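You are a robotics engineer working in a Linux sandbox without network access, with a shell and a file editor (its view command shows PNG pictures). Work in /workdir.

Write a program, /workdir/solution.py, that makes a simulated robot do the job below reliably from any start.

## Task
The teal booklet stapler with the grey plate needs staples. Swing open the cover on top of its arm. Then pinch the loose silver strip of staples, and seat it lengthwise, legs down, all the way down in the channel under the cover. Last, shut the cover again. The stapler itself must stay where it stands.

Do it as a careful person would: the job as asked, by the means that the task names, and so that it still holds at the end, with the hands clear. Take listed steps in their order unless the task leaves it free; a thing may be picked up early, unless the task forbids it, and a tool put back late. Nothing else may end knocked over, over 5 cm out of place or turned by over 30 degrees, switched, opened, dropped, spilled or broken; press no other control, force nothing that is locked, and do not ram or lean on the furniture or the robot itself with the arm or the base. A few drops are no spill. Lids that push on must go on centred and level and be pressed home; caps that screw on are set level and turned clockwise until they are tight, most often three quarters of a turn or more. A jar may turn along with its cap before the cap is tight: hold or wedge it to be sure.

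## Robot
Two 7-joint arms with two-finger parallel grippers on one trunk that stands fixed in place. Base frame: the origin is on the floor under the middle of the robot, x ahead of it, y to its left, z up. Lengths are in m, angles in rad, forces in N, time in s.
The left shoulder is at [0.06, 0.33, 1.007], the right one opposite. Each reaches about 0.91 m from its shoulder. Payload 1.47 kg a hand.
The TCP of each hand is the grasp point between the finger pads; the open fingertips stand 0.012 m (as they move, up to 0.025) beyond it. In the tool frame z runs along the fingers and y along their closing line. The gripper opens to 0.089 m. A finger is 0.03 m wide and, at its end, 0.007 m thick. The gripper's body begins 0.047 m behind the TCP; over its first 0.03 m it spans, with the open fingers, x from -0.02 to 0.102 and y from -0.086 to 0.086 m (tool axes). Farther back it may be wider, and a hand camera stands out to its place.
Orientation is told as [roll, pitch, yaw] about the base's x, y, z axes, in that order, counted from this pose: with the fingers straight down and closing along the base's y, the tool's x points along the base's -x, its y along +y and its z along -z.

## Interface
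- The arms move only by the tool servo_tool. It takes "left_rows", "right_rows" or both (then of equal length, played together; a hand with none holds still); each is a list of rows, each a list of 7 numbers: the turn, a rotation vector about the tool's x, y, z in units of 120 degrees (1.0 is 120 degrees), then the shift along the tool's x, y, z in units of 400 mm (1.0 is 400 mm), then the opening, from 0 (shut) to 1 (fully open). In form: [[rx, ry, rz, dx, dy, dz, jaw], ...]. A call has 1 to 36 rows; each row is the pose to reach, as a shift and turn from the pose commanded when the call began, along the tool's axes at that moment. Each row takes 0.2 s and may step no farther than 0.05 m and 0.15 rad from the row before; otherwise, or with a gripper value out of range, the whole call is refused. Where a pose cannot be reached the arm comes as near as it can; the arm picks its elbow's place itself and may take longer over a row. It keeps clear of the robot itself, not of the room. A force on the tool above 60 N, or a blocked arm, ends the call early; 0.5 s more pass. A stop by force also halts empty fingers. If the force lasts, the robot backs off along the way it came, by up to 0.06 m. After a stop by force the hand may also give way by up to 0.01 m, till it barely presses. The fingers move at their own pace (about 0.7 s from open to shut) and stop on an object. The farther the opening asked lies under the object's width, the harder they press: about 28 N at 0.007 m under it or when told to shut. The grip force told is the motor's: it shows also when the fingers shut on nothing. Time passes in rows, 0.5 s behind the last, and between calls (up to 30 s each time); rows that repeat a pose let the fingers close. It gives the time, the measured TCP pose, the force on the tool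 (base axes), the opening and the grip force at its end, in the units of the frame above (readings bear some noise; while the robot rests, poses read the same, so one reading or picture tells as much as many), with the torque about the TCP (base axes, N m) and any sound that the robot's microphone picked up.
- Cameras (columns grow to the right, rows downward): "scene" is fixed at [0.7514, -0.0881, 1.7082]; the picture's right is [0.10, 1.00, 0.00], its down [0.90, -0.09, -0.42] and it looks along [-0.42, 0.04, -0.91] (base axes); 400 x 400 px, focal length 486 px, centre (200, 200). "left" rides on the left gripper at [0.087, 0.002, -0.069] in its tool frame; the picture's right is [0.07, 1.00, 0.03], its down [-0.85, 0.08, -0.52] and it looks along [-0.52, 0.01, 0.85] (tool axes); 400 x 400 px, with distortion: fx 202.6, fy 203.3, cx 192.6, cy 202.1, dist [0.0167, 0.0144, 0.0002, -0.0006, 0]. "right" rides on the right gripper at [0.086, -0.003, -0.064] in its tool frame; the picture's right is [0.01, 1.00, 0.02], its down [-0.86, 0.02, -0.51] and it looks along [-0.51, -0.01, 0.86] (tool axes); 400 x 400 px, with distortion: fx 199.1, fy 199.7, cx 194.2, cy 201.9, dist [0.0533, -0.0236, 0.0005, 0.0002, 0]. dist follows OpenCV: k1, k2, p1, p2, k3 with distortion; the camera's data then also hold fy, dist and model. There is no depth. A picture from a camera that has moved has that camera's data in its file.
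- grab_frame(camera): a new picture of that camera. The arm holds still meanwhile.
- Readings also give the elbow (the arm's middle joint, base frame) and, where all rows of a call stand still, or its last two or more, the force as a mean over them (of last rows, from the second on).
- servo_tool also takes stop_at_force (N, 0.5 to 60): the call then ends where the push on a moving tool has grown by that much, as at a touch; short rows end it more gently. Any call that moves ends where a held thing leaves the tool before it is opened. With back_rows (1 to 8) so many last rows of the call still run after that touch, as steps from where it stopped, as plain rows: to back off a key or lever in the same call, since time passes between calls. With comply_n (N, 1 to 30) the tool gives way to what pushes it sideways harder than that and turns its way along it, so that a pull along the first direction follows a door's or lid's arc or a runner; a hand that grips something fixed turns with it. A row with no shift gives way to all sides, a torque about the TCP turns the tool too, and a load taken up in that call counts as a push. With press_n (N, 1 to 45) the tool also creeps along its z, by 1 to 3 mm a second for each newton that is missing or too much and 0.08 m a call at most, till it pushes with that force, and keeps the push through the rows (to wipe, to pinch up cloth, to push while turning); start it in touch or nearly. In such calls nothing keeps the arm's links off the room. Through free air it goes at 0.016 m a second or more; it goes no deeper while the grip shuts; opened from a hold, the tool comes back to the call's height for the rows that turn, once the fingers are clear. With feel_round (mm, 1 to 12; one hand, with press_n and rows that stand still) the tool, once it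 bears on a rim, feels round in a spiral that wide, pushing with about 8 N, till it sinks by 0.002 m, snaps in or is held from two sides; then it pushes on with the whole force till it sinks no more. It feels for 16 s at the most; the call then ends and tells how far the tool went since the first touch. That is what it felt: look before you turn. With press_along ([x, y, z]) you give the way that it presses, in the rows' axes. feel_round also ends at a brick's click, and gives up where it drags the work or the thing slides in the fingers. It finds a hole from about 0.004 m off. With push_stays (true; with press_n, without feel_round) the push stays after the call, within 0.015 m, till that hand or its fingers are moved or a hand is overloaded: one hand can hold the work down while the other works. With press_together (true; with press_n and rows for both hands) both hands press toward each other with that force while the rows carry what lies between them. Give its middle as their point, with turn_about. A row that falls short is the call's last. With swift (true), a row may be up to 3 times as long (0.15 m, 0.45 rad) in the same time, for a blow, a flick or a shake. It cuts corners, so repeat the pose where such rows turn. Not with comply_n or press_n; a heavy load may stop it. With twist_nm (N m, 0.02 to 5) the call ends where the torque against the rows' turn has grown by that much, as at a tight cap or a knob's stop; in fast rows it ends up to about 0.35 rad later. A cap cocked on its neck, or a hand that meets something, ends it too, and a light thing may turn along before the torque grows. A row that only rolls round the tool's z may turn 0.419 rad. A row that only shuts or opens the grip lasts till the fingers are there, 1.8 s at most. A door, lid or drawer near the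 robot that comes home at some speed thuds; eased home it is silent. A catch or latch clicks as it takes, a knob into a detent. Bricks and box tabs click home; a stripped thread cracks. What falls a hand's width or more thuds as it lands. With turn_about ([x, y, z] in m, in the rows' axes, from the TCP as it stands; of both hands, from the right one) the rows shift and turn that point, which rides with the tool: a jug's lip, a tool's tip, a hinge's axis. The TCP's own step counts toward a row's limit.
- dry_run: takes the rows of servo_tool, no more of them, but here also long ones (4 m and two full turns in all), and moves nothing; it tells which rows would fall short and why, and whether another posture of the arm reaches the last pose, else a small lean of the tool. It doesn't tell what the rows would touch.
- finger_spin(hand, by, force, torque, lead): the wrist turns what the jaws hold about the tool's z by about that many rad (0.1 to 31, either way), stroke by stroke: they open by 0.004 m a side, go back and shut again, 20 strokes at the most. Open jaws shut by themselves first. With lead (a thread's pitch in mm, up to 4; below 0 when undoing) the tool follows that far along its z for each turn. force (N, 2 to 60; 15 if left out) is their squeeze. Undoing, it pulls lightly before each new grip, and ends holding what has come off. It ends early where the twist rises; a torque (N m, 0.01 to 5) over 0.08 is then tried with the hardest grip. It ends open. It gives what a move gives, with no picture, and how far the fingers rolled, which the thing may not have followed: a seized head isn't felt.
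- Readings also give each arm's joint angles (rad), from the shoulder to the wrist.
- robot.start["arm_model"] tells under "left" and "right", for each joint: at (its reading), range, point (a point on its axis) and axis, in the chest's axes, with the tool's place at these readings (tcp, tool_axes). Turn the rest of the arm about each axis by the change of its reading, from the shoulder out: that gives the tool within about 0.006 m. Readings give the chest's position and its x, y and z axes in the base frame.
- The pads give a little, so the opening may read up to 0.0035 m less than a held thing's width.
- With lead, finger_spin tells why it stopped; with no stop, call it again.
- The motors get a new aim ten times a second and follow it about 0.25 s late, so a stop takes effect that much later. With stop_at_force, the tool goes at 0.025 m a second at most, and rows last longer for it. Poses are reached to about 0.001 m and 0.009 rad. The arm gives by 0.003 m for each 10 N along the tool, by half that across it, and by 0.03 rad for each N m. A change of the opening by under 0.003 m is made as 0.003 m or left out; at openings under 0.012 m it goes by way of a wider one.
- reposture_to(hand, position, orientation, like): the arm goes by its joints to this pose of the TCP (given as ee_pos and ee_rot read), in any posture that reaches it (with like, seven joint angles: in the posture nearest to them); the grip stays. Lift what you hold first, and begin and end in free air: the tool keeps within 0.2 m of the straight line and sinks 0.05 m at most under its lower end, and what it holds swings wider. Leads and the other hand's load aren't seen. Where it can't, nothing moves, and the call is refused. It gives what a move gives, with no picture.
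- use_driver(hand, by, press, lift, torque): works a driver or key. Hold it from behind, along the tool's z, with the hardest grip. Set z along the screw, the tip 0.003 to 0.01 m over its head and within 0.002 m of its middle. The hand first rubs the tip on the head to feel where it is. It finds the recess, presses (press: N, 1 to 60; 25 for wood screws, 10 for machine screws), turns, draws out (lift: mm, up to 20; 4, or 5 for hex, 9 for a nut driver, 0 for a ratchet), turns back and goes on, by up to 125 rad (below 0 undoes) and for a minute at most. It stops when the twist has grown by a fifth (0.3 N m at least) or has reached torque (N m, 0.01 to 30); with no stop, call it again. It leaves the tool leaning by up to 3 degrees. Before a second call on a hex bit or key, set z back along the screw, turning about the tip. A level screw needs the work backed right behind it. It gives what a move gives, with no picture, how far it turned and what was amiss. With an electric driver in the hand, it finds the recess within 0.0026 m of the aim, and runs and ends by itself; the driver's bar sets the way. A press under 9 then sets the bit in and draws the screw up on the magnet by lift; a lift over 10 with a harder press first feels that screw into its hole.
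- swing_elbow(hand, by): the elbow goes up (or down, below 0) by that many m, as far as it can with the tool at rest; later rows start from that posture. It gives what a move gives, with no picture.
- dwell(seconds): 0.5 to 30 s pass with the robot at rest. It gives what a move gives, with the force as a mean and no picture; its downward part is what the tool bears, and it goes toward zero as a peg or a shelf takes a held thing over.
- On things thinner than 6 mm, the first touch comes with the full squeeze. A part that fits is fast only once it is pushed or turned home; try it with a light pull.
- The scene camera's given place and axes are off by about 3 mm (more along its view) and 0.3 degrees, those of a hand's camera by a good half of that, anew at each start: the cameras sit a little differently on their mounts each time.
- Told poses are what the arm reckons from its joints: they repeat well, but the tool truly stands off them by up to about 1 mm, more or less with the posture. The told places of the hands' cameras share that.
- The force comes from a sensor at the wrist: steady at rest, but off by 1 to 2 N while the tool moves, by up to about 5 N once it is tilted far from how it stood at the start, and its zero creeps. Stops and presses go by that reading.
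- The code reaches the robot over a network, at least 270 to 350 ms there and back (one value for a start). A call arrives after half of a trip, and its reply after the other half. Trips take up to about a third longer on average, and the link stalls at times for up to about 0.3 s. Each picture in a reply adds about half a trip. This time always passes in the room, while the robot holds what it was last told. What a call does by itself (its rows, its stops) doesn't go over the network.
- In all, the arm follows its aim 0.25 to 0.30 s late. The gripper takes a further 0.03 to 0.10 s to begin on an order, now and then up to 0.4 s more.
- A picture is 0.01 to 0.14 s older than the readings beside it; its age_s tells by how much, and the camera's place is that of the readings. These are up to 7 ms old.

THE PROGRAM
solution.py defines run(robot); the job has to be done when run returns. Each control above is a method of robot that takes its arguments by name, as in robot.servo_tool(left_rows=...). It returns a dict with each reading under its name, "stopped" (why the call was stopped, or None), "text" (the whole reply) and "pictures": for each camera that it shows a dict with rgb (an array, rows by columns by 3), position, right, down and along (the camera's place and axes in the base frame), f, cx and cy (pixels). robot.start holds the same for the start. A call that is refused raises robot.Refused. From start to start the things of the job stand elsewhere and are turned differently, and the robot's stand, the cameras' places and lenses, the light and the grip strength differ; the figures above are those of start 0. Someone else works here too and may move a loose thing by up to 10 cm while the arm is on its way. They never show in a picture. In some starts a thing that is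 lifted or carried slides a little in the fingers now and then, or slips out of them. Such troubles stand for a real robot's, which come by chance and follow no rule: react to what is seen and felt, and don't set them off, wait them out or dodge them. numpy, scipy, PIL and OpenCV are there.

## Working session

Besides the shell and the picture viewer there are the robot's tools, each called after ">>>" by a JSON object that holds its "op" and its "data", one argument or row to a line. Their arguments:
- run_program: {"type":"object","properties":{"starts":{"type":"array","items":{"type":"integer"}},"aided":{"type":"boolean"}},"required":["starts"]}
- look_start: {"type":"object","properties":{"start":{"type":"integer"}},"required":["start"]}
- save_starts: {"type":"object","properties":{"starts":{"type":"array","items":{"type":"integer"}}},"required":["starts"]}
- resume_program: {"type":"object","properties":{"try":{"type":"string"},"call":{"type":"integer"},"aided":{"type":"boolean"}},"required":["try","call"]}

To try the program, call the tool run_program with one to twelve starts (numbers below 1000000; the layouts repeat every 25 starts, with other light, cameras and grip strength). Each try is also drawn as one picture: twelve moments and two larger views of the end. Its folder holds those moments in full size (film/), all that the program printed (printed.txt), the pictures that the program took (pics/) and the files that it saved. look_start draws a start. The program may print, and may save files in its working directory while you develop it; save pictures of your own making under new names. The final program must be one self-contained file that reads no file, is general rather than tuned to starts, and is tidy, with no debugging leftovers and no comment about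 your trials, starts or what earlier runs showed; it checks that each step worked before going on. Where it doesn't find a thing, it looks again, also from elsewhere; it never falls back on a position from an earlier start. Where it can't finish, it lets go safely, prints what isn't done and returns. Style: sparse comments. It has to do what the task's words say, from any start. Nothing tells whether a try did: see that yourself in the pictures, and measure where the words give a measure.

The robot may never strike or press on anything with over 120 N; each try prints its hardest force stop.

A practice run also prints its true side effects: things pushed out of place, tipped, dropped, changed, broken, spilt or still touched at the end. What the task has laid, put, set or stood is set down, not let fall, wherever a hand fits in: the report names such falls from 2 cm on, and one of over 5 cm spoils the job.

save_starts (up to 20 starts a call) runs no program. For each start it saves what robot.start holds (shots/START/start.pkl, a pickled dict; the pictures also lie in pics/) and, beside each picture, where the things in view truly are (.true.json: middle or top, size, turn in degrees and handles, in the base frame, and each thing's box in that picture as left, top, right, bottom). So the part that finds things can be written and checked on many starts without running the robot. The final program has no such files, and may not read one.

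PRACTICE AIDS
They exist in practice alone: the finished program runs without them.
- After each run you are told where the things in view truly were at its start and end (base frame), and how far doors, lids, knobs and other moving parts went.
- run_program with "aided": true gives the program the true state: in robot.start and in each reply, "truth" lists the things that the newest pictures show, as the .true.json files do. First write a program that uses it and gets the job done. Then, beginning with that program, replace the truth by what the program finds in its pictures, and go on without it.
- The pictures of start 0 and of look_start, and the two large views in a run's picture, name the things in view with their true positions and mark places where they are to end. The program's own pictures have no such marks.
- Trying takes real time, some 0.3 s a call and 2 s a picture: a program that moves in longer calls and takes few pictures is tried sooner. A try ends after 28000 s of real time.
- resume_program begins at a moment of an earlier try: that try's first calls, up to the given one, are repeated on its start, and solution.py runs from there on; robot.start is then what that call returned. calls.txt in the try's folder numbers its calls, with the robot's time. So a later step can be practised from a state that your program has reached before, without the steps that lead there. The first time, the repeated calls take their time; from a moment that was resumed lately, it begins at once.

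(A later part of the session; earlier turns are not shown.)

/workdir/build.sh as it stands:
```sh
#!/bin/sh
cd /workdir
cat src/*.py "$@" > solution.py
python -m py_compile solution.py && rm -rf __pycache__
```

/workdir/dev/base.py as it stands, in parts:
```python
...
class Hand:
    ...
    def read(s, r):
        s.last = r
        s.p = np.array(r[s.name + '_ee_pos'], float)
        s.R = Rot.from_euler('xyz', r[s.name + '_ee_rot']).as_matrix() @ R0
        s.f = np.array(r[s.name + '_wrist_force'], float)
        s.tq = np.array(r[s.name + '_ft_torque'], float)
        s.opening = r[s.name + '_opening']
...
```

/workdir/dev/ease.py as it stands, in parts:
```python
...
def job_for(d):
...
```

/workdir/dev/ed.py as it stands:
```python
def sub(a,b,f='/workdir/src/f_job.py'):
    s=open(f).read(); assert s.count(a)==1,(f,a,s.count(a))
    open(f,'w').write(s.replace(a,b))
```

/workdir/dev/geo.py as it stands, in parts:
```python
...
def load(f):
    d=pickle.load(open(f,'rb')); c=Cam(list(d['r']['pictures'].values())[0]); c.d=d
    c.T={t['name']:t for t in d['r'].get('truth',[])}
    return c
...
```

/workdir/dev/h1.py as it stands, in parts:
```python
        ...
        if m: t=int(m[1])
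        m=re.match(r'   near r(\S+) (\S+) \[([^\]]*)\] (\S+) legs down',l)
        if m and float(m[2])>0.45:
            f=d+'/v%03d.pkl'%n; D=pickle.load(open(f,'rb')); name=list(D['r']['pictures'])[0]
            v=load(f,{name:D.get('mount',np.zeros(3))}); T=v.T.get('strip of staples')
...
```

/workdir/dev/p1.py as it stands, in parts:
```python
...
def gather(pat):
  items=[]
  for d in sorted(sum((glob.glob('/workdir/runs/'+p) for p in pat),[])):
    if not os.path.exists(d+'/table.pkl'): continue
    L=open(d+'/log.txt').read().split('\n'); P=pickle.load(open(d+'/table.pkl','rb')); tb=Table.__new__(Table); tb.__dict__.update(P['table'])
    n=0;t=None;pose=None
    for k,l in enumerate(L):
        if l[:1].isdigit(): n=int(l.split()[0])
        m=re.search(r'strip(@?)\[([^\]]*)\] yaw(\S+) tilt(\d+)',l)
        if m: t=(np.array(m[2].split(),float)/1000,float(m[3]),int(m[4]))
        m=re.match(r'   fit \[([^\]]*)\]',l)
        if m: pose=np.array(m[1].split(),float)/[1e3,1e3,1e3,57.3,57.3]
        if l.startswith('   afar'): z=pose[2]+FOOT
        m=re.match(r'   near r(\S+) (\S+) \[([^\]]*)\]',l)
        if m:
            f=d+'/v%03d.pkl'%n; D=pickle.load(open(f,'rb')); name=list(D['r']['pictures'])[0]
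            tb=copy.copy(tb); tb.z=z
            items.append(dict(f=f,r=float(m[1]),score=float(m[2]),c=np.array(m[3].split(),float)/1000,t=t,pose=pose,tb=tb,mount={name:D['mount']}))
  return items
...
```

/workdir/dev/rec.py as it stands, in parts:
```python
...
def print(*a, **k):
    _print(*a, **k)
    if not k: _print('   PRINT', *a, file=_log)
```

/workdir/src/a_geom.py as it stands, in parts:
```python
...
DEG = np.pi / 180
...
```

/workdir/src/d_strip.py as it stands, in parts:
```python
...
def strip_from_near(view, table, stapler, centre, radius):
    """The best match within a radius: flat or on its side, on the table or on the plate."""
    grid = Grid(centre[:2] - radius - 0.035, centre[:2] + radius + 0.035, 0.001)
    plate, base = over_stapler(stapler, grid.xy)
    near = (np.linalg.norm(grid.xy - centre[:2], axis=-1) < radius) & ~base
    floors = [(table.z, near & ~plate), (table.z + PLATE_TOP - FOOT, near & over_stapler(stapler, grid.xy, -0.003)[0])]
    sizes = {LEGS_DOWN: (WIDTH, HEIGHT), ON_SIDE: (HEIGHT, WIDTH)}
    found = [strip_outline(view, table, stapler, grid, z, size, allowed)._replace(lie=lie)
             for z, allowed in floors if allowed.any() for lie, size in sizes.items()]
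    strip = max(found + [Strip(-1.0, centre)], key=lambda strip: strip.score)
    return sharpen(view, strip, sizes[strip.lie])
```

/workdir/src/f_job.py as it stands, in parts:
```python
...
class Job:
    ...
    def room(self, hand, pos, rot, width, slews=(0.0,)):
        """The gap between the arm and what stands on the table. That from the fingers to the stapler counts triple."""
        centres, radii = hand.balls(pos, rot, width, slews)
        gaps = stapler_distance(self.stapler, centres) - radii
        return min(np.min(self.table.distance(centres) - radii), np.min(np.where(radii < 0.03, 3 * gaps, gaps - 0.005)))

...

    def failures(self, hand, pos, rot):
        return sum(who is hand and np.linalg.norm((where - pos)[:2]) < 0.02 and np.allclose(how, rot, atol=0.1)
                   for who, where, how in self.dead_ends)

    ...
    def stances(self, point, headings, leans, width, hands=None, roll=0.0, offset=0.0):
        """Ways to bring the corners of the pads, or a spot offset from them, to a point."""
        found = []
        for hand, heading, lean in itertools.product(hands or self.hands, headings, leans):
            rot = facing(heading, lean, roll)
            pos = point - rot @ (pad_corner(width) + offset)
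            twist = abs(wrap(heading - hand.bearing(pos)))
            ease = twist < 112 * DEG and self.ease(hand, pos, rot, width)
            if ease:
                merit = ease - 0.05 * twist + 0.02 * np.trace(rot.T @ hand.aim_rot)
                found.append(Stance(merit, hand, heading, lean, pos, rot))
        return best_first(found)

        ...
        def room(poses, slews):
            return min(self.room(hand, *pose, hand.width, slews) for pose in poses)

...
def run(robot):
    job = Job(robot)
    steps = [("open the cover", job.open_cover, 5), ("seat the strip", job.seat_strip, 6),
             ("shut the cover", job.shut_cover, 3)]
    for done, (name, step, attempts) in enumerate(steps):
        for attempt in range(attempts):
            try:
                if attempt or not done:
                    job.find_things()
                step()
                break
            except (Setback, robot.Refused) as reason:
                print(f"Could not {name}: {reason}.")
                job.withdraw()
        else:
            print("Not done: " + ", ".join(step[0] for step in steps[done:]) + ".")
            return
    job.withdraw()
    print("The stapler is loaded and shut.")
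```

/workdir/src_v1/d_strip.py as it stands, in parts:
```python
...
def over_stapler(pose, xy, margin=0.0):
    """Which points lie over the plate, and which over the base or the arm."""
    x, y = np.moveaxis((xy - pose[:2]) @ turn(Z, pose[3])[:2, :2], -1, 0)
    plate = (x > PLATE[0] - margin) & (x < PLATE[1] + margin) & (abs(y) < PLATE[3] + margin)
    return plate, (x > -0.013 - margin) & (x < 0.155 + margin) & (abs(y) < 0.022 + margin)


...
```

```bash
cd /workdir; sed -n '112,128p;195,207p' runs/136_start702/log.txt | cut -c1-260; echo; sed -n '270,284p;328,342p;392,413p;482,505p;676,690p' runs/136_start711/log.txt | grep -v dry_run| cut -c1-240 | sed 's/seat_strip\///; s/reach_strip\///'; cat dev/show.py
```

```text
94 t158.7 seat_strip/carry/lay_in/travel l10 p[ 670.3   49.9 1062.7] f[ 0.  -0.3  0.2] op0.0521 q8,12,17,105,32,22,-61 cov98 strip[ 676   49 1038] yaw-144 tilt11
95 t158.7 seat_strip/carry/lay_in/travel dry_run cov98 strip[ 676   49 1038] yaw-144 tilt11
96 t161.3 seat_strip/carry/lay_in/travel l6 p[669.8  49.7 901.3] f[ 0.1 -0.5  0.5] op0.0521 q-3,29,34,111,50,0,-87 cov98 strip[675  49 877] yaw-144 tilt11
   arrived left slew -42 room 85 off [-0.2 -0.5 -0.7]
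97 t162.6 seat_strip/carry/lay_in/grip l1 p[669.9  49.7 901.6] f[ 0.2 -0.5  0.4] op0.0639 q-3,29,34,111,50,0,-87 cov98 strip[674  59 815] yaw-87 tilt90
98 t163.8 seat_strip/carry/lay_in/grip l1 p[669.9  49.8 901.5] f[ 0.  -0.3  0.3] op0.0471 q-3,29,34,111,50,0,-87 cov98 strip[674  59 815] yaw-87 tilt90
   PRINT drop at 181 68 29
99 t163.8 seat_strip/carry/lay_in/lay_in/travel dry_run cov98 strip[674  59 815] yaw-87 tilt90
100 t166.3 seat_strip/carry/lay_in/lay_in/travel l6 p[594.  -25.1 899.7] f[-0.1 -0.5  0.1] op0.0471 q-11,30,46,113,44,16,-103 cov98 strip[674  59 815] yaw-87 tilt90
   arrived left slew -32 room 48 off [-0.4 -0.1  0.2]
101 t166.3 seat_strip/carry/lay_in/lay_in grab_frame cov98 strip[674  59 815] yaw-87 tilt90
   fit [506.1 -43.2 845.8   7.7  98.6] d [-0.5 -0.9  0.1  0.2  0. ] ag 0.78 err [ 1.1 -0.2  1.8  0.   0.1]
   PRINT The strip slipped from the fingers.
102 t166.3 seat_strip/fetch_from_channel/approach/travel dry_run cov98 strip[674  59 815] yaw-87 tilt90
103 t169.0 seat_strip/fetch_from_channel/approach/travel l4 p[591.9 -27.8 913.4] f[ 0.3 -0.1  0.5] op0.0000 q3,23,31,111,28,21,-82 cov98 strip[674  59 815] yaw-87 tilt90
   arrived left slew -20 room 53 off [ 0.6 -0.1 -0.6]
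104 t169.0 seat_strip/fetch_from_channel grab_frame cov98 strip[674  59 815] yaw-87 tilt90
159 t286.6 seat_strip/reach_strip/sight_strip/look_for_strip/hover/approach/travel r10 p[ 609.6    2.9 1114. ] f[ 0.5  0.1 -0.3] op0.0883 q-9,32,62,70,-34,77,18 cov99 strip[674  57 815] yaw-86 tilt90
160 t288.0 seat_strip/reach_strip/sight_strip/look_for_strip/hover/approach/travel swing_elbow q1,26,44,71,-21,73,12 cov99 strip[674  57 815] yaw-86 tilt90
161 t288.0 seat_strip/reach_strip/sight_strip/look_for_strip/hover/approach/travel dry_run cov99 strip[674  57 815] yaw-86 tilt90
162 t290.1 seat_strip/reach_strip/sight_strip/look_for_strip/hover/approach/travel r4 p[ 609.7    3.5 1003. ] f[ 0.1  0.3 -0.2] op0.0883 q-2,25,42,90,-22,55,14 cov99 strip[674  57 815] yaw-86 tilt90
   arrived right slew -13 room 113 off [-1.3 -0.2 -1. ]
163 t290.1 seat_strip/reach_strip/sight_strip/look_for_strip grab_frame cov99 strip[674  57 815] yaw-86 tilt90
   near r0.13 0.41 [674.8  57.6 808.1] 93 on its side
164 t290.1 seat_strip/reach_strip/sight_strip/look_for_strip/hover/approach/travel dry_run cov99 strip[674  57 815] yaw-86 tilt90
165 t310.6 seat_strip/reach_strip/sight_strip/look_for_strip/hover/approach/travel r9 p[683.8  62.6 884.7] f[ 0.4  0.4 -0.6] op0.0883 q13,51,32,67,-31,52,17 cov99 strip[674  57 815] yaw-86 tilt90
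   arrived right slew -15 room 68 off [-0.2 -0.3  0.2]
166 t310.6 seat_strip/reach_strip/sight_strip/look_for_strip grab_frame cov99 strip[674  57 815] yaw-86 tilt90
   near r0.03 0.42 [674.9  57.7 808.1] 93 on its side
   PRINT Could not seat the strip: the strip was not found.

   arrived right slew 6 room 232 off [ 0.2 -0.4  0.9]
219 t411.5 sight_strip/look_for_strip/hover/approach reposture_to q47,43,-29,35,20,89,0 cov96 strip[678 -18 815] yaw180 tilt0
221 t414.4 sight_strip/look_for_strip/hover/approach/travel r7 p[ 632.4   85.7 1007.1] f[-0.1 -0.7  0.2] op0.0883 q57,39,-33,66,21,63,-4 cov96 strip[678 -18 815] yaw180 tilt0
   arrived right slew 10 room 156 off [-0.3 -1.  -0.3]
222 t414.4 sight_strip/look_for_strip grab_frame cov96 strip[678 -18 815] yaw180 tilt0
   near r0.13 0.55 [679.7 -16.7 811.5] 0 legs down
224 t435.5 hover/approach/travel r10 p[ 679.8  -21.7 1007.2] f[-0.3 -0.8 -0.6] op0.0716 q21,35,-10,73,54,70,-95 cov96 strip[678 -18 815] yaw180 tilt0
226 t437.2 hover/approach/travel r2 p[679.2 -21.6 956.3] f[-0.5 -0.8 -0.2] op0.0716 q21,37,-9,77,55,65,-100 cov96 strip[678 -18 815] yaw180 tilt0
228 t439.0 hover/approach/travel r2 p[679.3 -22.5 904.7] f[-0.7 -0.5 -0.4] op0.0716 q20,40,-7,80,57,61,-104 cov96 strip[678 -18 815] yaw180 tilt0
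   PRINT Could not seat the strip: the arm has no room.
269 t505.4 sight_strip/look_for_strip/hover/approach/travel r10 p[ 622.7 -131.1 1180.2] f[-0.2 -0.4 -0.1] op0.0883 q12,7,-2,83,28,69,-57 cov96 strip[678 -18 815] yaw180 tilt0
271 t508.9 sight_strip/look_for_strip/hover/approach/travel r10 p[ 668.3  -26.  1011.1] f[-0.6 -0.4 -0.5] op0.0883 q12,33,6,72,32,67,-83 cov96 strip[678 -18 815] yaw180 tilt0
273 t511.1 sight_strip/look_for_strip/hover/approach/travel r4 p[680.1 -20.4 898.5] f[-0.5 -0.3 -0.5] op0.0883 q14,41,6,78,36,56,-91 cov96 strip[678 -18 815] yaw180 tilt0
   arrived right slew 19 room 70 off [ 0.4 -1.1 -0.5]
274 t511.1 sight_strip/look_for_strip grab_frame cov96 strip[678 -18 815] yaw180 tilt0
   near r0.03 0.65 [677.3 -16.1 811.2] 1 legs down
276 t514.8 hover/approach/travel r2 p[677.3 -19.5 898.2] f[-0.2 -0.5 -0.2] op0.0716 q14,41,6,78,36,56,-92 cov96 strip[678 -18 815] yaw180 tilt0
278 t517.1 hover/approach/travel r2 p[676.5 -17.7 866.9] f[-7.1 -3.1 17. ] op0.0747 q13,44,7,78,37,54,-94 cov97 arm3 strip[678 -18 815] yaw180 tilt0
   PRINT Could not seat the strip: the hand met something.
279 t518.6 withdraw/relax r3 p[676.6 -18.8 873.9] f[-4.2 -3.3 11.4] op0.0735 q13,43,7,78,37,54,-94 cov97 arm0 strip[678 -18 815] yaw180 tilt0
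280 t520.1 withdraw r3 p[676.9 -36.7 890.5] f[-0.4 -0.3 -0.4] op0.0716 q12,40,6,80,36,56,-94 cov97 strip[678 -18 815] yaw180 tilt0
   near r0.03 1.18 [678.3 -18.  812.7] -1 legs down
326 t592.7 hover/park/travel l10 p[ 643.3    4.2 1170.4] f[-0.1 -0.2 -1.2] op0.0887 q19,37,25,37,-17,90,5 cov97 strip[678 -18 815] yaw180 tilt0
328 t596.0 hover/park/travel l10 p[ 475.9  249.5 1169.7] f[-0.3  0.1 -1. ] op0.0887 q-9,-23,15,110,8,76,-8 cov97 strip[678 -18 815] yaw180 tilt0
330 t598.9 hover/park/travel l8 p[ 359.7  421.1 1169.4] f[ 0.1  0.2 -1.4] op0.0887 q-16,-41,-3,123,3,83,-19 cov97 strip[678 -18 815] yaw180 tilt0
   arrived left slew -3 room 222 off [-0.3  1.1 -0.6]
332 t603.3 hover/approach/travel r10 p[ 527.6 -209.9 1170. ] f[ 0.1 -0.3 -0.5] op0.0716 q-9,-20,11,115,33,61,-55 cov97 strip[678 -18 815] yaw180 tilt0
334 t606.7 hover/approach/travel r10 p[ 677.5  -23.7 1111.9] f[-0.2  0.1 -0.6] op0.0716 q0,33,17,67,46,71,-87 cov97 strip[678 -18 815] yaw180 tilt0
336 t609.1 hover/approach/travel r2 p[ 677.6  -23.3 1055. ] f[-0.2 -0.5 -0.7] op0.0716 q-0,33,18,75,48,66,-94 cov97 strip[678 -18 815] yaw180 tilt0
338 t610.8 hover/approach/travel r2 p[678.1 -24.2 997.5] f[-0.3 -0.6 -0.6] op0.0716 q-1,36,19,80,50,61,-100 cov97 strip[678 -18 815] yaw180 tilt0
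340 t612.7 hover/approach/travel r2 p[677.2 -23.7 940.6] f[-0.4 -0.8 -0.9] op0.0716 q-1,39,19,83,51,57,-105 cov97 strip[678 -18 815] yaw180 tilt0
342 t614.2 hover/approach/travel r2 p[678.4 -23.6 883.9] f[-0.7 -0.5 -0.6] op0.0716 q-1,44,20,84,52,53,-110 cov97 strip[678 -18 815] yaw180 tilt0
   PRINT Could not seat the strip: the arm has no room.
343 t615.9 withdraw r4 p[677.  -48.6 899.9] f[-0.6 -0.7 -0.7] op0.0716 q-4,41,20,85,52,56,-110 cov97 strip[678 -18 815] yaw180 tilt0
   near r0.13 0.82 [678.1 -17.7 812.2] 178 legs down
405 t727.8 hover/park/travel l10 p[ 576.   100.4 1169.4] f[-0.2  0.  -1.2] op0.0887 q-6,7,33,82,-5,76,4 cov97 strip[678 -18 815] yaw180 tilt0
407 t731.2 hover/park/travel l10 p[ 409.5  346.2 1168.8] f[-0.1  0.3 -1.3] op0.0887 q-18,-35,8,119,9,80,-16 cov97 strip[678 -18 815] yaw180 tilt0
409 t734.0 hover/park/travel l4 p[ 359.8  421.2 1168.8] f[ 0.1  0.4 -1.3] op0.0887 q-21,-41,-0,122,5,84,-21 cov97 strip[678 -18 815] yaw180 tilt0
   arrived left slew -6 room 214 off [-0.2  1.2 -1.2]
411 t737.7 hover/approach/travel r10 p[ 519.4 -211.6 1169.4] f[ 0.  -0.1 -0.1] op0.0716 q-9,-16,13,107,21,70,-46 cov97 strip[678 -18 815] yaw180 tilt0
413 t741.7 hover/approach/travel r10 p[ 664.4  -27.2 1113. ] f[-0.3  0.  -0.3] op0.0716 q4,34,22,57,20,77,-69 cov97 strip[678 -18 815] yaw180 tilt0
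415 t743.5 hover/approach/travel r2 p[ 667.9  -26.  1057. ] f[-0.1 -0.2  0.2] op0.0716 q2,33,22,68,22,68,-74 cov97 strip[678 -18 815] yaw180 tilt0
417 t746.0 hover/approach/travel r2 p[670.  -24.5 997.6] f[-0.4  0.  -0.2] op0.0716 q2,34,22,76,23,61,-78 cov97 strip[678 -18 815] yaw180 tilt0
419 t747.7 hover/approach/travel r2 p[673.5 -23.2 941.1] f[-0.4  0.2  0. ] op0.0716 q2,37,23,80,23,54,-81 cov97 strip[678 -18 815] yaw180 tilt0
421 t749.4 hover/approach/travel r2 p[676.7 -21.8 883.9] f[-0.4  0.1 -0.1] op0.0716 q2,42,23,82,24,48,-85 cov97 strip[678 -18 815] yaw180 tilt0
423 t750.9 hover/approach/travel r1 p[678.1 -20.7 868.1] f[-6.2 -2.9 16. ] op0.0744 q1,44,23,81,24,47,-86 cov97 arm3 strip[678 -18 815] yaw180 tilt0
   PRINT Could not seat the strip: the hand met something.
424 t752.4 withdraw/relax r3 p[678.2 -21.8 875. ] f[-3.6 -2.9 10.7] op0.0732 q1,43,23,81,24,48,-85 cov97 strip[678 -18 815] yaw180 tilt0
   near r0.03 0.89 [ 698.3 -103.   802.9] 6 legs down
576 t1005.2 hover/approach/travel l4 p[ 697.9 -100.   845.4] f[-0.9 -1.6 -0.9] op0.0719 q16,59,21,59,16,46,-70 cov97 strip[ 699 -104  810] yaw-177 tilt14
   arrived left slew -7 room 30 off [-0.1  0.5 -1. ]
577 t1005.2 reach_strip grab_frame cov97 strip[ 699 -104  810] yaw-177 tilt14
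   near r0.02 0.65 [ 699.1 -103.1  802.9] 6 legs down
   groove 0.000 (1, 0)
   groove 0.052 (-1, 0)
   grasp left merit 3.26 heading -84 lean 35 chan 1.01
578 t1008.9 carry/lift_strip/lift_strip/settle l1 p[ 698.4 -100.4  838.3] f[-0.7 -1.4 -0.8] op0.0639 q16,60,21,59,16,45,-70 cov97 strip[ 699 -104  810] yaw-177 tilt14
579 t1010.5 carry/lift_strip/lift_strip/touch l19 p[ 698.4 -100.6  836.4] f[-1.  -1.5 -0.1] op0.0639 q16,60,21,59,16,45,-70 cov97 strip[ 693 -105  804] yaw-177 tilt1 ## stopped in row 4 (left hand): the force on the tool changed 
   PRINT Could not seat the strip: the fingers did not come down beside the strip.
580 t1012.3 withdraw l4 p[696.8 -83.2 860.3] f[-0.7 -1.7 -1. ] op0.0639 q14,56,22,63,17,46,-71 cov97 strip[ 693 -105  803] yaw-177 tilt0
582 t1015.6 withdraw/park/travel l10 p[ 650.4  -53.1 1141. ] f[-0.5 -1.6 -1.3] op0.0639 q13,39,23,46,14,77,-57 cov97 strip[ 693 -105  803] yaw-177 tilt0
from data import *
# usage: show.py cols crop scale files...
cols=int(sys.argv[1]); c=eval(sys.argv[2]); k=float(sys.argv[3]); ims=[]
for f in sys.argv[4:]:
    v=load(f); im=v.rgb[c[1]:c[3],c[0]:c[2]] if c else v.rgb
    im=cv2.resize(im,None,fx=k,fy=k,interpolation=cv2.INTER_CUBIC); cv2.putText(im,f.split('/')[-2].split('_')[1][5:]+':'+v.tag[1:],(3,12),0,0.45,(255,0,0),1); ims.append(im)
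save(ims,cols)
```

```bash
cd /workdir/dev; ls ../runs/136_start702/v*.pkl | sed 's/.*\///' | tr '\n' ' '; grep -B1 "near r0.03.*\[67" ../runs/136_start702/log.txt | cut -c1-60; python show.py 2 None 1.6 ../runs/136_start702/v163.pkl ../runs/136_start702/v166.pkl
```

```text
v003.pkl v004.pkl v006.pkl v007.pkl v009.pkl v010.pkl v012.pkl v013.pkl v015.pkl v016.pkl v018.pkl v019.pkl v021.pkl v022.pkl v024.pkl v025.pkl v027.pkl v028.pkl v037.pkl v050.pkl v060.pkl v073.pkl v080.pkl v083.pkl v101.pkl v104.pkl v120.pkl v136.pkl v163.pkl v166.pkl v176.pkl v177.pkl v179.pkl v180.pkl v182.pkl v183.pkl v185.pkl v186.pkl v188.pkl v189.pkl v191.pkl v192.pkl v194.pkl v195.pkl v197.pkl v198.pkl v200.pkl v201.pkl v212.pkl v228.pkl v234.pkl v245.pkl v248.pkl v253.pkl v258.pkl v261.pkl v270.pkl v271.pkl v273.pkl v274.pkl v276.pkl v277.pkl v279.pkl v280.pkl v282.pkl v283.pkl v285.pkl v286.pkl v288.pkl v289.pkl v291.pkl v292.pkl v294.pkl v295.pkl v307.pkl v322.pkl v328.pkl v340.pkl v351.pkl v354.pkl v357.pkl v366.pkl v367.pkl v369.pkl v370.pkl v372.pkl v373.pkl v375.pkl v376.pkl v378.pkl v379.pkl v381.pkl v382.pkl v384.pkl v385.pkl v387.pkl v388.pkl v390.pkl v391.pkl v403.pkl v409.pkl v412.pkl v423.pkl v426.pkl v439.pkl v444.pkl v454.pkl v455.pkl v457.pkl v458.pkl v460.pkl v461.pkl v463.pkl v464.pkl v466.pkl v467.pkl v469.pkl v470.pkl v472.pkl v473.pkl v475.pkl v476.pkl v478.pkl v479.pkl v491.pkl v496.pkl v499.pkl v512.pkl v525.pkl v538.pkl v548.pkl v549.pkl v551.pkl v552.pkl v554.pkl v555.pkl v557.pkl v558.pkl v560.pkl v561.pkl v563.pkl v564.pkl v566.pkl v567.pkl v569.pkl v570.pkl v572.pkl v573.pkl v585.pkl v590.pkl v601.pkl v604.pkl v607.pkl v613.pkl v618.pkl 166 t310.6 seat_strip/reach_strip/sight_strip/look_for_strip
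   near r0.03 0.42 [674.9  57.7 808.1] 93 on its side
--
234 t432.3 seat_strip/reach_strip/sight_strip/look_for_strip
   near r0.03 0.15 [673.3  65.8 796.4] 94 on its side
--
253 t489.6 seat_strip/reach_strip/sight_strip/look_for_strip
   near r0.03 0.21 [671.9  57.3 796.4] 93 on its side
--
328 t642.6 seat_strip/reach_strip/sight_strip/look_for_strip
   near r0.03 0.12 [671.6  70.3 796.3] 94 on its side
--
354 t712.3 seat_strip/reach_strip/sight_strip/look_for_strip
   near r0.03 0.11 [671.2  64.4 796.3] 94 on its side
--
412 t835.3 seat_strip/reach_strip/sight_strip/look_for_strip
   near r0.03 0.31 [673.7  60.5 797.5] 109 on its side
--
444 t935.6 seat_strip/reach_strip/sight_strip/look_for_strip
   near r0.03 0.14 [674.6  59.2 797.5] 105 on its side
--
512 t1070.2 seat_strip/reach_strip/sight_strip/look_for_stri
   near r0.03 0.07 [675.5  60.7 796.7] 95 on its side
```

View /workdir/dev/m.png

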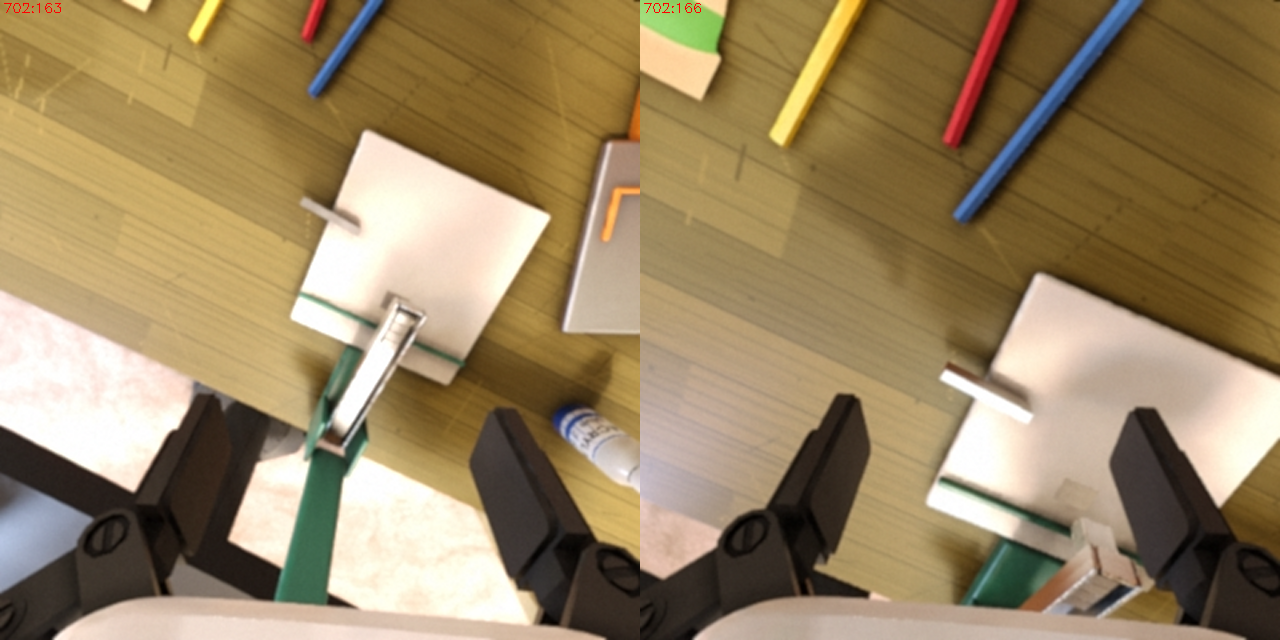

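```bash
cd /workdir/dev; cat > edge1.py <<'E'
from ease import *
d='/workdir/runs/136_start702'; job=job_for(d)
log=open(d+'/log.txt').read().split('\n')
pose=None
src=open('/workdir/src/d_strip.py').read()
for i,l in enumerate(log):
    m=re.match(r'   fit \[([^\]]*)\]',l)
    if m: pose=np.array(m[1].split(),float)/[1e3,1e3,1e3,57.3,57.3]
    m=re.match(r'   near r(\S+) (\S+) \[([^\]]*)\]',l)
    if m:
        n=int(log[i-1].split()[0]); f=d+'/v%03d.pkl'%n; mt=pickle.load(open(f,'rb'))['mount']
        v=load(f,{'left':mt,'right':mt}); c=np.array(m[3].split(),float)/1000
        if np.linalg.norm(c[:2]-[0.674,0.057])>0.05: continue
        job.table.z=c[2] if c[2]<0.802 else c[2]-0.0105; out='%d %s '%(n,m[1])
        for mg in ('-0.003','0.003'):
            exec(src.replace('grid.xy, -0.003)','grid.xy, %s)'%mg))
            s=strip_from_near(v,job.table,pose,np.array([0.674,0.057,0.8]),0.03); out+=' | %.2f %s %d %s'%(s.score,np.round(s.foot*1000,1),s.yaw/DEG,s.lie)
        print(out)
E
python edge1.py
```

```text
163 0.13  | 0.81 [674.8  57.5 808.1] 93 on its side | 0.96 [674.9  57.5 808.1] 93 on its side
166 0.03  | 0.96 [674.9  57.6 808.1] 93 on its side | 1.69 [674.9  57.7 808.1] 93 on its side
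228 0.13  | 0.33 [674.9  59.1 796.4] 105 on its side | 0.80 [676.2  58.2 806.9] 93 on its side
234 0.03  | 0.17 [673.3  65.7 796.4] 93 on its side | 0.90 [675.8  58.1 806.9] 93 on its side
248 0.13  | 0.29 [677.3  60.1 796.4] 105 on its side | 0.66 [678.7  57.9 806.9] 105 on its side
253 0.03  | 0.18 [672.   57.3 796.4] 92 on its side | 1.54 [674.8  57.9 806.9] 93 on its side
322 0.13  | 0.33 [673.1  59.2 796.3] 105 on its side | 0.51 [675.5  59.7 806.8] 95 on its side
328 0.03  | 0.12 [671.6  70.3 796.3] 93 on its side | 1.36 [676.   58.6 806.8] 93 on its side
351 0.13  | 0.32 [676.5  52.1 806.8] 93 on its side | 0.32 [676.5  52.1 806.8] 93 on its side
354 0.03  | 0.13 [671.2  64.4 796.3] 93 on its side | 0.54 [680.9  59.7 806.8] 107 on its side
357 0.13  | 0.07 [646.1  55.9 796.3] 18 on its side | 0.40 [679.6  59.1 806.8] 104 on its side
409 0.13  | 0.42 [682.9  57.1 808. ] 93 on its side | 0.72 [682.9  57.  808. ] 94 on its side
412 0.03  | 0.31 [673.7  60.6 797.5] 108 on its side | 1.17 [675.5  57.5 808. ] 93 on its side
426 0.13  | 0.27 [674.1  63.4 797.5] 93 on its side | 0.43 [676.1  57.9 808. ] 93 on its side
439 0.13  | 0.28 [677.   60.  797.5] 105 on its side | 0.64 [678.5  58.2 808. ] 105 on its side
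444 0.03  | 0.16 [675.8  60.  797.5] 109 on its side | 1.35 [675.1  57.9 808. ] 93 on its side
499 0.13  | 0.32 [677.9  60.6 796.7] 103 on its side | 0.98 [675.6  56.7 807.2] 93 on its side
512 0.03  | 0.11 [675.1  65.3 796.7] 94 on its side | 0.53 [675.1  57.6 807.2] 94 on its side
590 0.13  | 0.27 [669.7  57.1 796.5] 111 legs down | 0.55 [675.5  58.2 807. ] 95 on its side
604 0.13  | 0.33 [676.5  50.6 807. ] 93 on its side | 0.34 [676.5  56.  807. ] 92 on its side
607 0.03  | 0.26 [670.1  59.4 796.5] 93 on its side | 1.07 [675.4  57.3 807. ] 92 on its side
```

```bash
cd /workdir/dev && python - <<'E'
from ed import sub
sub("over_stapler(stapler, grid.xy, -0.003)[0]","over_stapler(stapler, grid.xy, 0.003)[0]","/workdir/src/d_strip.py")
sub('''    def failures(self, hand, pos, rot):
''','''    def open_above(self, hand, pos, rot, width):
        """Whether the fingers can come straight down to this pose, past the stapler's overhanging arm."""
        return all(self.room(hand, pos + height * Z, rot, 1.125 * width) > 0.005 for height in (0.016, 0.03, 0.044))

    def failures(self, hand, pos, rot):
''')
sub('''            if ease:
                merit = ease - 0.05 * twist''','''            if ease and self.open_above(hand, pos, rot, width):
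                merit = ease - 0.05 * twist''')
sub('''                    if ease:
                        yield worth''','''                    if ease and self.open_above(stance.hand, stance.pos + shift, stance.rot, width):
                        yield worth''')
sub('job.seat_strip, 6)','job.seat_strip, 8)')
E
python ease9.py
(OMP_NUM_THREADS=1 timeout 560 python ease10.py 0 6 > o0.txt & OMP_NUM_THREADS=1 timeout 560 python ease10.py 1 6 > o1.txt; wait); cat o0.txt o1.txt | cut -c1-200
```

```text
[75 56]/-78 (l-10/-4/-20 w0) -> [ 75 176]/-78 OK 1s
[57 28]/-1 (l-93/-4/0 w0) -> [24 84]/-1 (l-3/45/0 w25) -> [ 37 106]/-1 (r-3/55/0 w25) -> [ 62 106]/-1 (l-3/55/0 w25) -> [ 87 106]/-1 OK 4s
[ 87 149]/-52 (l-59/-17/0 w25) -> [147 253]/-52 OK 1s
4 on its side [63 98]/-30 (l-31/-17/0 w25) -> [42 85]/-30 (r-31/-17/0 w25) -> [ 81 108]/-30 (r-31/-17/0 w25) -> [146 108]/-30 (r58/17/0 w0) -> [202 140]/-30 OK 4s  OK 4s
304 legs up [56 60]/5 (r3/-17/0 w25) -> [44 82]/5 (l3/17/0 w25) -> [ 31 104]/5 (l3/55/0 w25) -> [ 56 104]/5 (r3/55/0 w25) -> [ 78 116]/5 (r-26/-17/20 w0) -> [198 116]/5 OK 6s  OK 6s
304 legs down [36 94]/-73 (r104/17/0 w25) -> [48 72]/-73 (l-75/17/0 w25) -> [27 85]/-73 (r-75/17/0 w25) -> [48 72]/-73 (r-75/17/0 w25) -> [27 60]/-73 (l-75/17/0 w25) -> [27 85]/-73 (l-75/17/0 w25) -> 
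307 legs down [188 232]/23 STUCK  STUCK
312 legs up [ 57 -66]/-7 (l62/35/0 w0) -> [ 57 -41]/-7 (l62/55/0 w0) -> [ 57 -66]/-7 (l62/45/0 w0) -> [ 57 -41]/-7 (r62/55/0 w0) -> [ 57 -66]/-7 (r62/35/0 w0) -> [ 57 -41]/-7 (l62/55/0 w0) -> [ 57 -66
315 legs up [218 138]/61 (l60/17/0 w25) -> [193 138]/61 (r60/17/0 w25) -> [154 116]/61 (r60/17/0 w25) -> [133 128]/61 (l-119/-17/0 w25) -> [ 43 128]/61 OK 10s OK 10s
409 on its side [66 91]/-57 (r115/35/0 w0) -> [53 69]/-57 (l25/-17/0 w0) -> [28 69]/-57 (l-94/-4/-20 w0) -> [ 88 173]/-57 (l-64/55/0 w25) -> [208 173]/-57 OK 4s  OK 4s
504 legs up [64 89]/10 (r8/-17/0 w25) -> [39 89]/10 (r8/-17/0 w25) -> [52 68]/10 (l8/-17/0 w25) -> [30 80]/10 (l8/17/0 w25) -> [52 68]/10 (r8/17/0 w25) -> [30 80]/10 (l8/-17/0 w25) -> [52 93]/10 (r38/
511 legs up [47 44]/7 STUCK  STUCK
718 legs down [31 66]/-59 (r-67/17/0 w25) -> [56 66]/-59 (r112/17/0 w25) -> [56 91]/-59 (r112/35/0 w25) -> [ 68 113]/-59 (r112/35/0 w25) -> [133 113]/-59 (r22/17/0 w0) -> [211 158]/-59 OK 5s  OK 5s
718 legs up [145  41]/-67 (r-75/-17/0 w25) -> [145 131]/-67 (r104/35/0 w25) -> [158 152]/-67 (r104/45/0 w25) -> [135 191]/-67 (r104/55/0 w25) -> [135 216]/-67 (r104/45/0 w25) -> [135 191]/-67 (r104/45
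Counter({0: 112, 1: 85, 2: 7, -2: 4, 4: 3, 5: 2, -1: 2, 3: 1})
311 legs down [58 62]/1 (l-69/45/0 w0) -> [46 40]/1 (r-39/45/-20 w0) -> [58 62]/1 (l-69/55/0 w0) -> [46 40]/1 (r-69/45/20 w0) -> [58 62]/1 (l-69/35/0 w0) -> [46 40]/1 (r-39/45/0 w0) -> [58 62]/1 (l20/
518 legs up [115 127]/-39 (r-47/-17/0 w25) -> [137 114]/-39 (r-47/-17/0 w25) -> [124 136]/-39 (r42/17/0 w0) -> [180 168]/-39 (l-47/17/0 w25) -> [219 191]/-39 OK 5s  OK 5s
Counter({0: 129, 1: 81, 2: 3, -2: 1, 3: 1, 4: 1})
```

```bash
cd /workdir; for s in 704 707 712 718; do echo == $s; grep -n "" runs/136_start$s/log.txt | grep "near\|afar\|PRINT\|grasp " | cut -c1-170 | head -32; done
```

```text
== 704
30:   afar [('0.87', [656.0, 188.0, 809.0], 32), ('0.43', [656.0, 598.0, 809.0], 16), ('0.36', [802.0, 530.0, 809.0], 76), ('0.35', [858.0, -470.0, 809.0], 32)]
102:   near r0.03 -0.04 [624.5 213.4 809. ] 42 on its side
107:   near r0.13 0.91 [613.7 221.2 809. ] 32 legs down
131:   near r0.03 0.90 [578.9 164.  809. ] 31 legs down
138:   near r0.02 0.77 [578.8 164.2 809. ] 32 legs down
141:   grasp left merit 2.99 heading -59 lean 35 chan 1.01
156:   PRINT drop at 181 87 27
162:   PRINT The strip slipped from the fingers.
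238:   near r0.13 0.10 [675.4 -48.2 819.5] -2 legs down
239:   PRINT Could not seat the strip: the strip was not found.
276:   afar [('0.62', [656.0, 76.0, 810.0], 100), ('0.44', [570.0, 360.0, 810.0], 80), ('0.37', [632.0, 598.0, 810.0], 164), ('0.36', [878.0, -466.0, 810.0], 0)]
287:   near r0.03 0.90 [655.5  73.9 809.8] 97 on its side
331:   near r0.03 0.81 [669.9  94.4 809.8] 97 on its side
352:   near r0.03 0.80 [727.5 125.3 809.8] 97 on its side
357:   near r0.02 0.55 [727.4 125.1 809.8] 98 on its side
358:   grasp left merit 0.61 heading 7 lean 35 chan 1.01
380:   near r0.03 0.83 [729.8 132.6 809.8] 149 legs down
386:   near r0.02 0.77 [729.7 132.6 809.8] 150 legs down
389:   grasp left merit 3.37 heading 59 lean 35 chan 1.01
452:   PRINT The stapler is loaded and shut.
== 707
30:   afar [('0.88', [806.0, -80.0, 790.0], 128), ('0.54', [786.0, 314.0, 790.0], 20), ('0.45', [878.0, -182.0, 790.0], 0), ('0.37', [780.0, -230.0, 790.0], 32)]
102:   near r0.03 0.76 [805.2 -81.8 790.3] 126 legs down
108:   near r0.02 -0.20 [ 808.  -101.5  790.3] 92 on its side
113:   near r0.03 -0.12 [ 792.  -106.3  790.3] 93 on its side
114:   PRINT Could not seat the strip: the strip was not found.
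151:   afar [('0.68', [844.0, -118.0, 790.0], 124), ('0.54', [808.0, 314.0, 790.0], 168), ('0.46', [864.0, -182.0, 790.0], 16), ('0.39', [806.0, -22.0, 790.0], 172)]
165:   near r0.03 0.85 [ 846.2 -122.2  790.2] 126 legs down
170:   near r0.02 0.83 [ 846.  -122.3  790.2] 126 legs down
173:   grasp right merit 3.26 heading 36 lean 45 chan 1.01
187:   PRINT drop at 178 -70 -13
193:   PRINT The strip slipped from the fingers.
262:   near r0.13 0.77 [ 688.  -185.8  800.7] 157 legs down
281:   near r0.03 0.67 [ 693.6 -304.3  790.2] 157 legs down
287:   near r0.02 0.76 [ 694.  -304.6  790.2] 157 legs down
290:   grasp right merit 3.51 heading 67 lean 45 chan 1.01
343:   PRINT The stapler is loaded and shut.
== 712
30:   afar [('0.87', [728.0, -126.0, 802.0], 80), ('0.48', [792.0, -548.0, 802.0], 152), ('0.46', [738.0, -548.0, 802.0], 144), ('0.43', [840.0, 302.0, 802.0], 16)]
98:   near r0.03 0.19 [ 810.4 -569.   801.5] 86 legs down
107:   near r0.03 0.22 [ 722.9 -561.2  801.5] 86 legs down
115:   near r0.13 0.20 [ 744.6 -543.4  801.5] 177 legs down
124:   near r0.13 0.21 [472.5 -36.1 801.5] 93 on its side
129:   near r0.13 0.19 [684.1   7.8 812. ] 159 on its side
130:   PRINT Could not seat the strip: the strip was not found.
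167:   afar [('0.77', [728.0, -128.0, 801.0], 80), ('0.51', [792.0, -548.0, 801.0], 156), ('0.50', [736.0, -548.0, 801.0], 144), ('0.44', [850.0, -550.0, 801.0], 16)]
181:   near r0.03 0.90 [ 728.6 -127.9  801.2] 82 legs down
186:   near r0.02 0.78 [ 728.6 -128.   801.2] 82 legs down
189:   grasp right merit 3.00 heading -8 lean 35 chan 1.01
202:   PRINT drop at 72 -57 -9
208:   PRINT The strip slipped from the fingers.
276:   near r0.13 0.76 [496.3 -59.2 801.2] 64 legs down
306:   near r0.03 0.58 [491.2 -62.1 801.2] 63 on its side
337:   near r0.03 0.28 [482.9 -57.2 801.2] 48 on its side
344:   near r0.13 0.90 [478.9 -50.2 801.2] 47 legs down
373:   near r0.03 0.56 [486.8 -81.6 801.2] 47 on its side
396:   near r0.03 0.12 [468.  -52.2 801.2] 104 on its side
412:   near r0.13 0.65 [ 501.2 -128.4  801.2] 128 legs down
432:   near r0.02 0.80 [ 499.8 -129.   801.2] 128 legs down
439:   near r0.02 0.81 [ 499.9 -128.9  801.2] 128 legs down
442:   grasp left merit 0.89 heading 38 lean 55 chan 1.01
471:   near r0.03 0.72 [ 496.9 -132.4  801.2] 129 on its side
484:   near r0.02 0.69 [ 497.1 -132.5  801.2] 129 on its side
485:   grasp left merit 2.58 heading -141 lean 35 chan 1.01
507:   near r0.03 0.86 [ 491.1 -139.   801.2] 136 legs down
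512:   near r0.02 0.85 [ 491.1 -138.8  801.2] 136 legs down
515:   grasp left merit 3.25 heading 46 lean 45 chan 1.01
566:   PRINT The stapler is loaded and shut.
== 718
30:   afar [('0.94', [704.0, 176.0, 808.0], 16), ('0.63', [878.0, -550.0, 808.0], 12), ('0.57', [814.0, -548.0, 808.0], 164), ('0.52', [774.0, 8.0, 808.0], 160)]
94:   near r0.03 0.90 [703.6 175.9 808.4] 16 legs down
100:   near r0.02 0.82 [703.9 176.1 808.4] 16 legs down
103:   grasp left merit 3.24 heading -74 lean 45 chan 0.98
119:   PRINT Could not seat the strip: the arm has no room.
157:   afar [('0.88', [706.0, 176.0, 808.0], 16), ('0.54', [776.0, 8.0, 808.0], 160), ('0.48', [812.0, -550.0, 808.0], 20), ('0.47', [878.0, -550.0, 808.0], 12)]
170:   near r0.03 0.89 [704.6 175.7 807.7] 16 legs down
175:   near r0.02 0.82 [704.3 175.9 807.7] 17 legs down
178:   grasp left merit 0.72 heading -74 lean 45 chan 0.00
186:   PRINT The strip slipped from the fingers.
191:   near r0.13 0.86 [700.6  95.5 807.7] 173 legs down
210:   near r0.02 0.63 [699.8  97.  807.7] 173 legs down
217:   near r0.02 0.66 [700.   96.7 807.7] 173 legs down
220:   grasp right merit 0.60 heading 83 lean 55 chan 1.01
226:   PRINT The strip slipped from the fingers.
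245:   near r0.13 0.82 [698.7  81.8 807.7] 169 on its side
263:   near r0.02 0.66 [697.8  83.2 807.7] 169 on its side
264:   grasp right merit 0.54 heading 79 lean 45 chan 1.01
290:   near r0.03 0.68 [671.8  44.9 807.7] 19 legs down
295:   near r0.02 0.63 [672.2  45.  807.7] 19 legs down
302:   near r0.02 0.74 [672.3  44.7 807.7] 19 legs down
314:   grasp right merit 0.42 heading 109 lean 55 chan 1.01
322:   PRINT The strip slipped from the fingers.
338:   near r0.13 0.60 [669.4  78.6 807.7] 2 legs down
364:   near r0.02 0.66 [667.7  81.9 807.7] 1 legs down
373:   near r0.02 0.71 [667.9  81.9 807.7] 2 legs down
376:   grasp right merit 0.53 heading 91 lean 55 chan 1.01
390:   PRINT The strip slipped from the fingers.
397:   near r0.13 0.64 [ 624.9 -190.   807.7] 3 on its side
406:   near r0.02 0.61 [ 623.4 -189.5  807.7] 2 on its side
407:   grasp right merit 0.76 heading 93 lean 55 chan 1.01
425:   near r0.03 0.73 [ 583.4 -219.6  807.7] 153 legs down
```

```bash
cd /workdir; ./build.sh; awk 'length>120{print FILENAME": "FNR}' solution.py; python - <<'E'
import ast,re,collections
s=open('/workdir/solution.py').read(); t=ast.parse(s)
names=[n.name for n in ast.walk(t) if isinstance(n,(ast.FunctionDef,ast.ClassDef))]+[x.id for n in t.body if isinstance(n,ast.Assign) for tt in n.targets for x in ast.walk(tt) if isinstance(x,ast.Name)]
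print([n for n in names if len(re.findall(r'\b'+n+r'\b',s))<2])
E
rm -rf src_v6; cp -r src src_v6; tail -3 solution.py; grep -c "dev only\|pickle\|open(" solution.py
```

```text
['run']
            return
    job.withdraw()
    print("The stapler is loaded and shut.")
0
```

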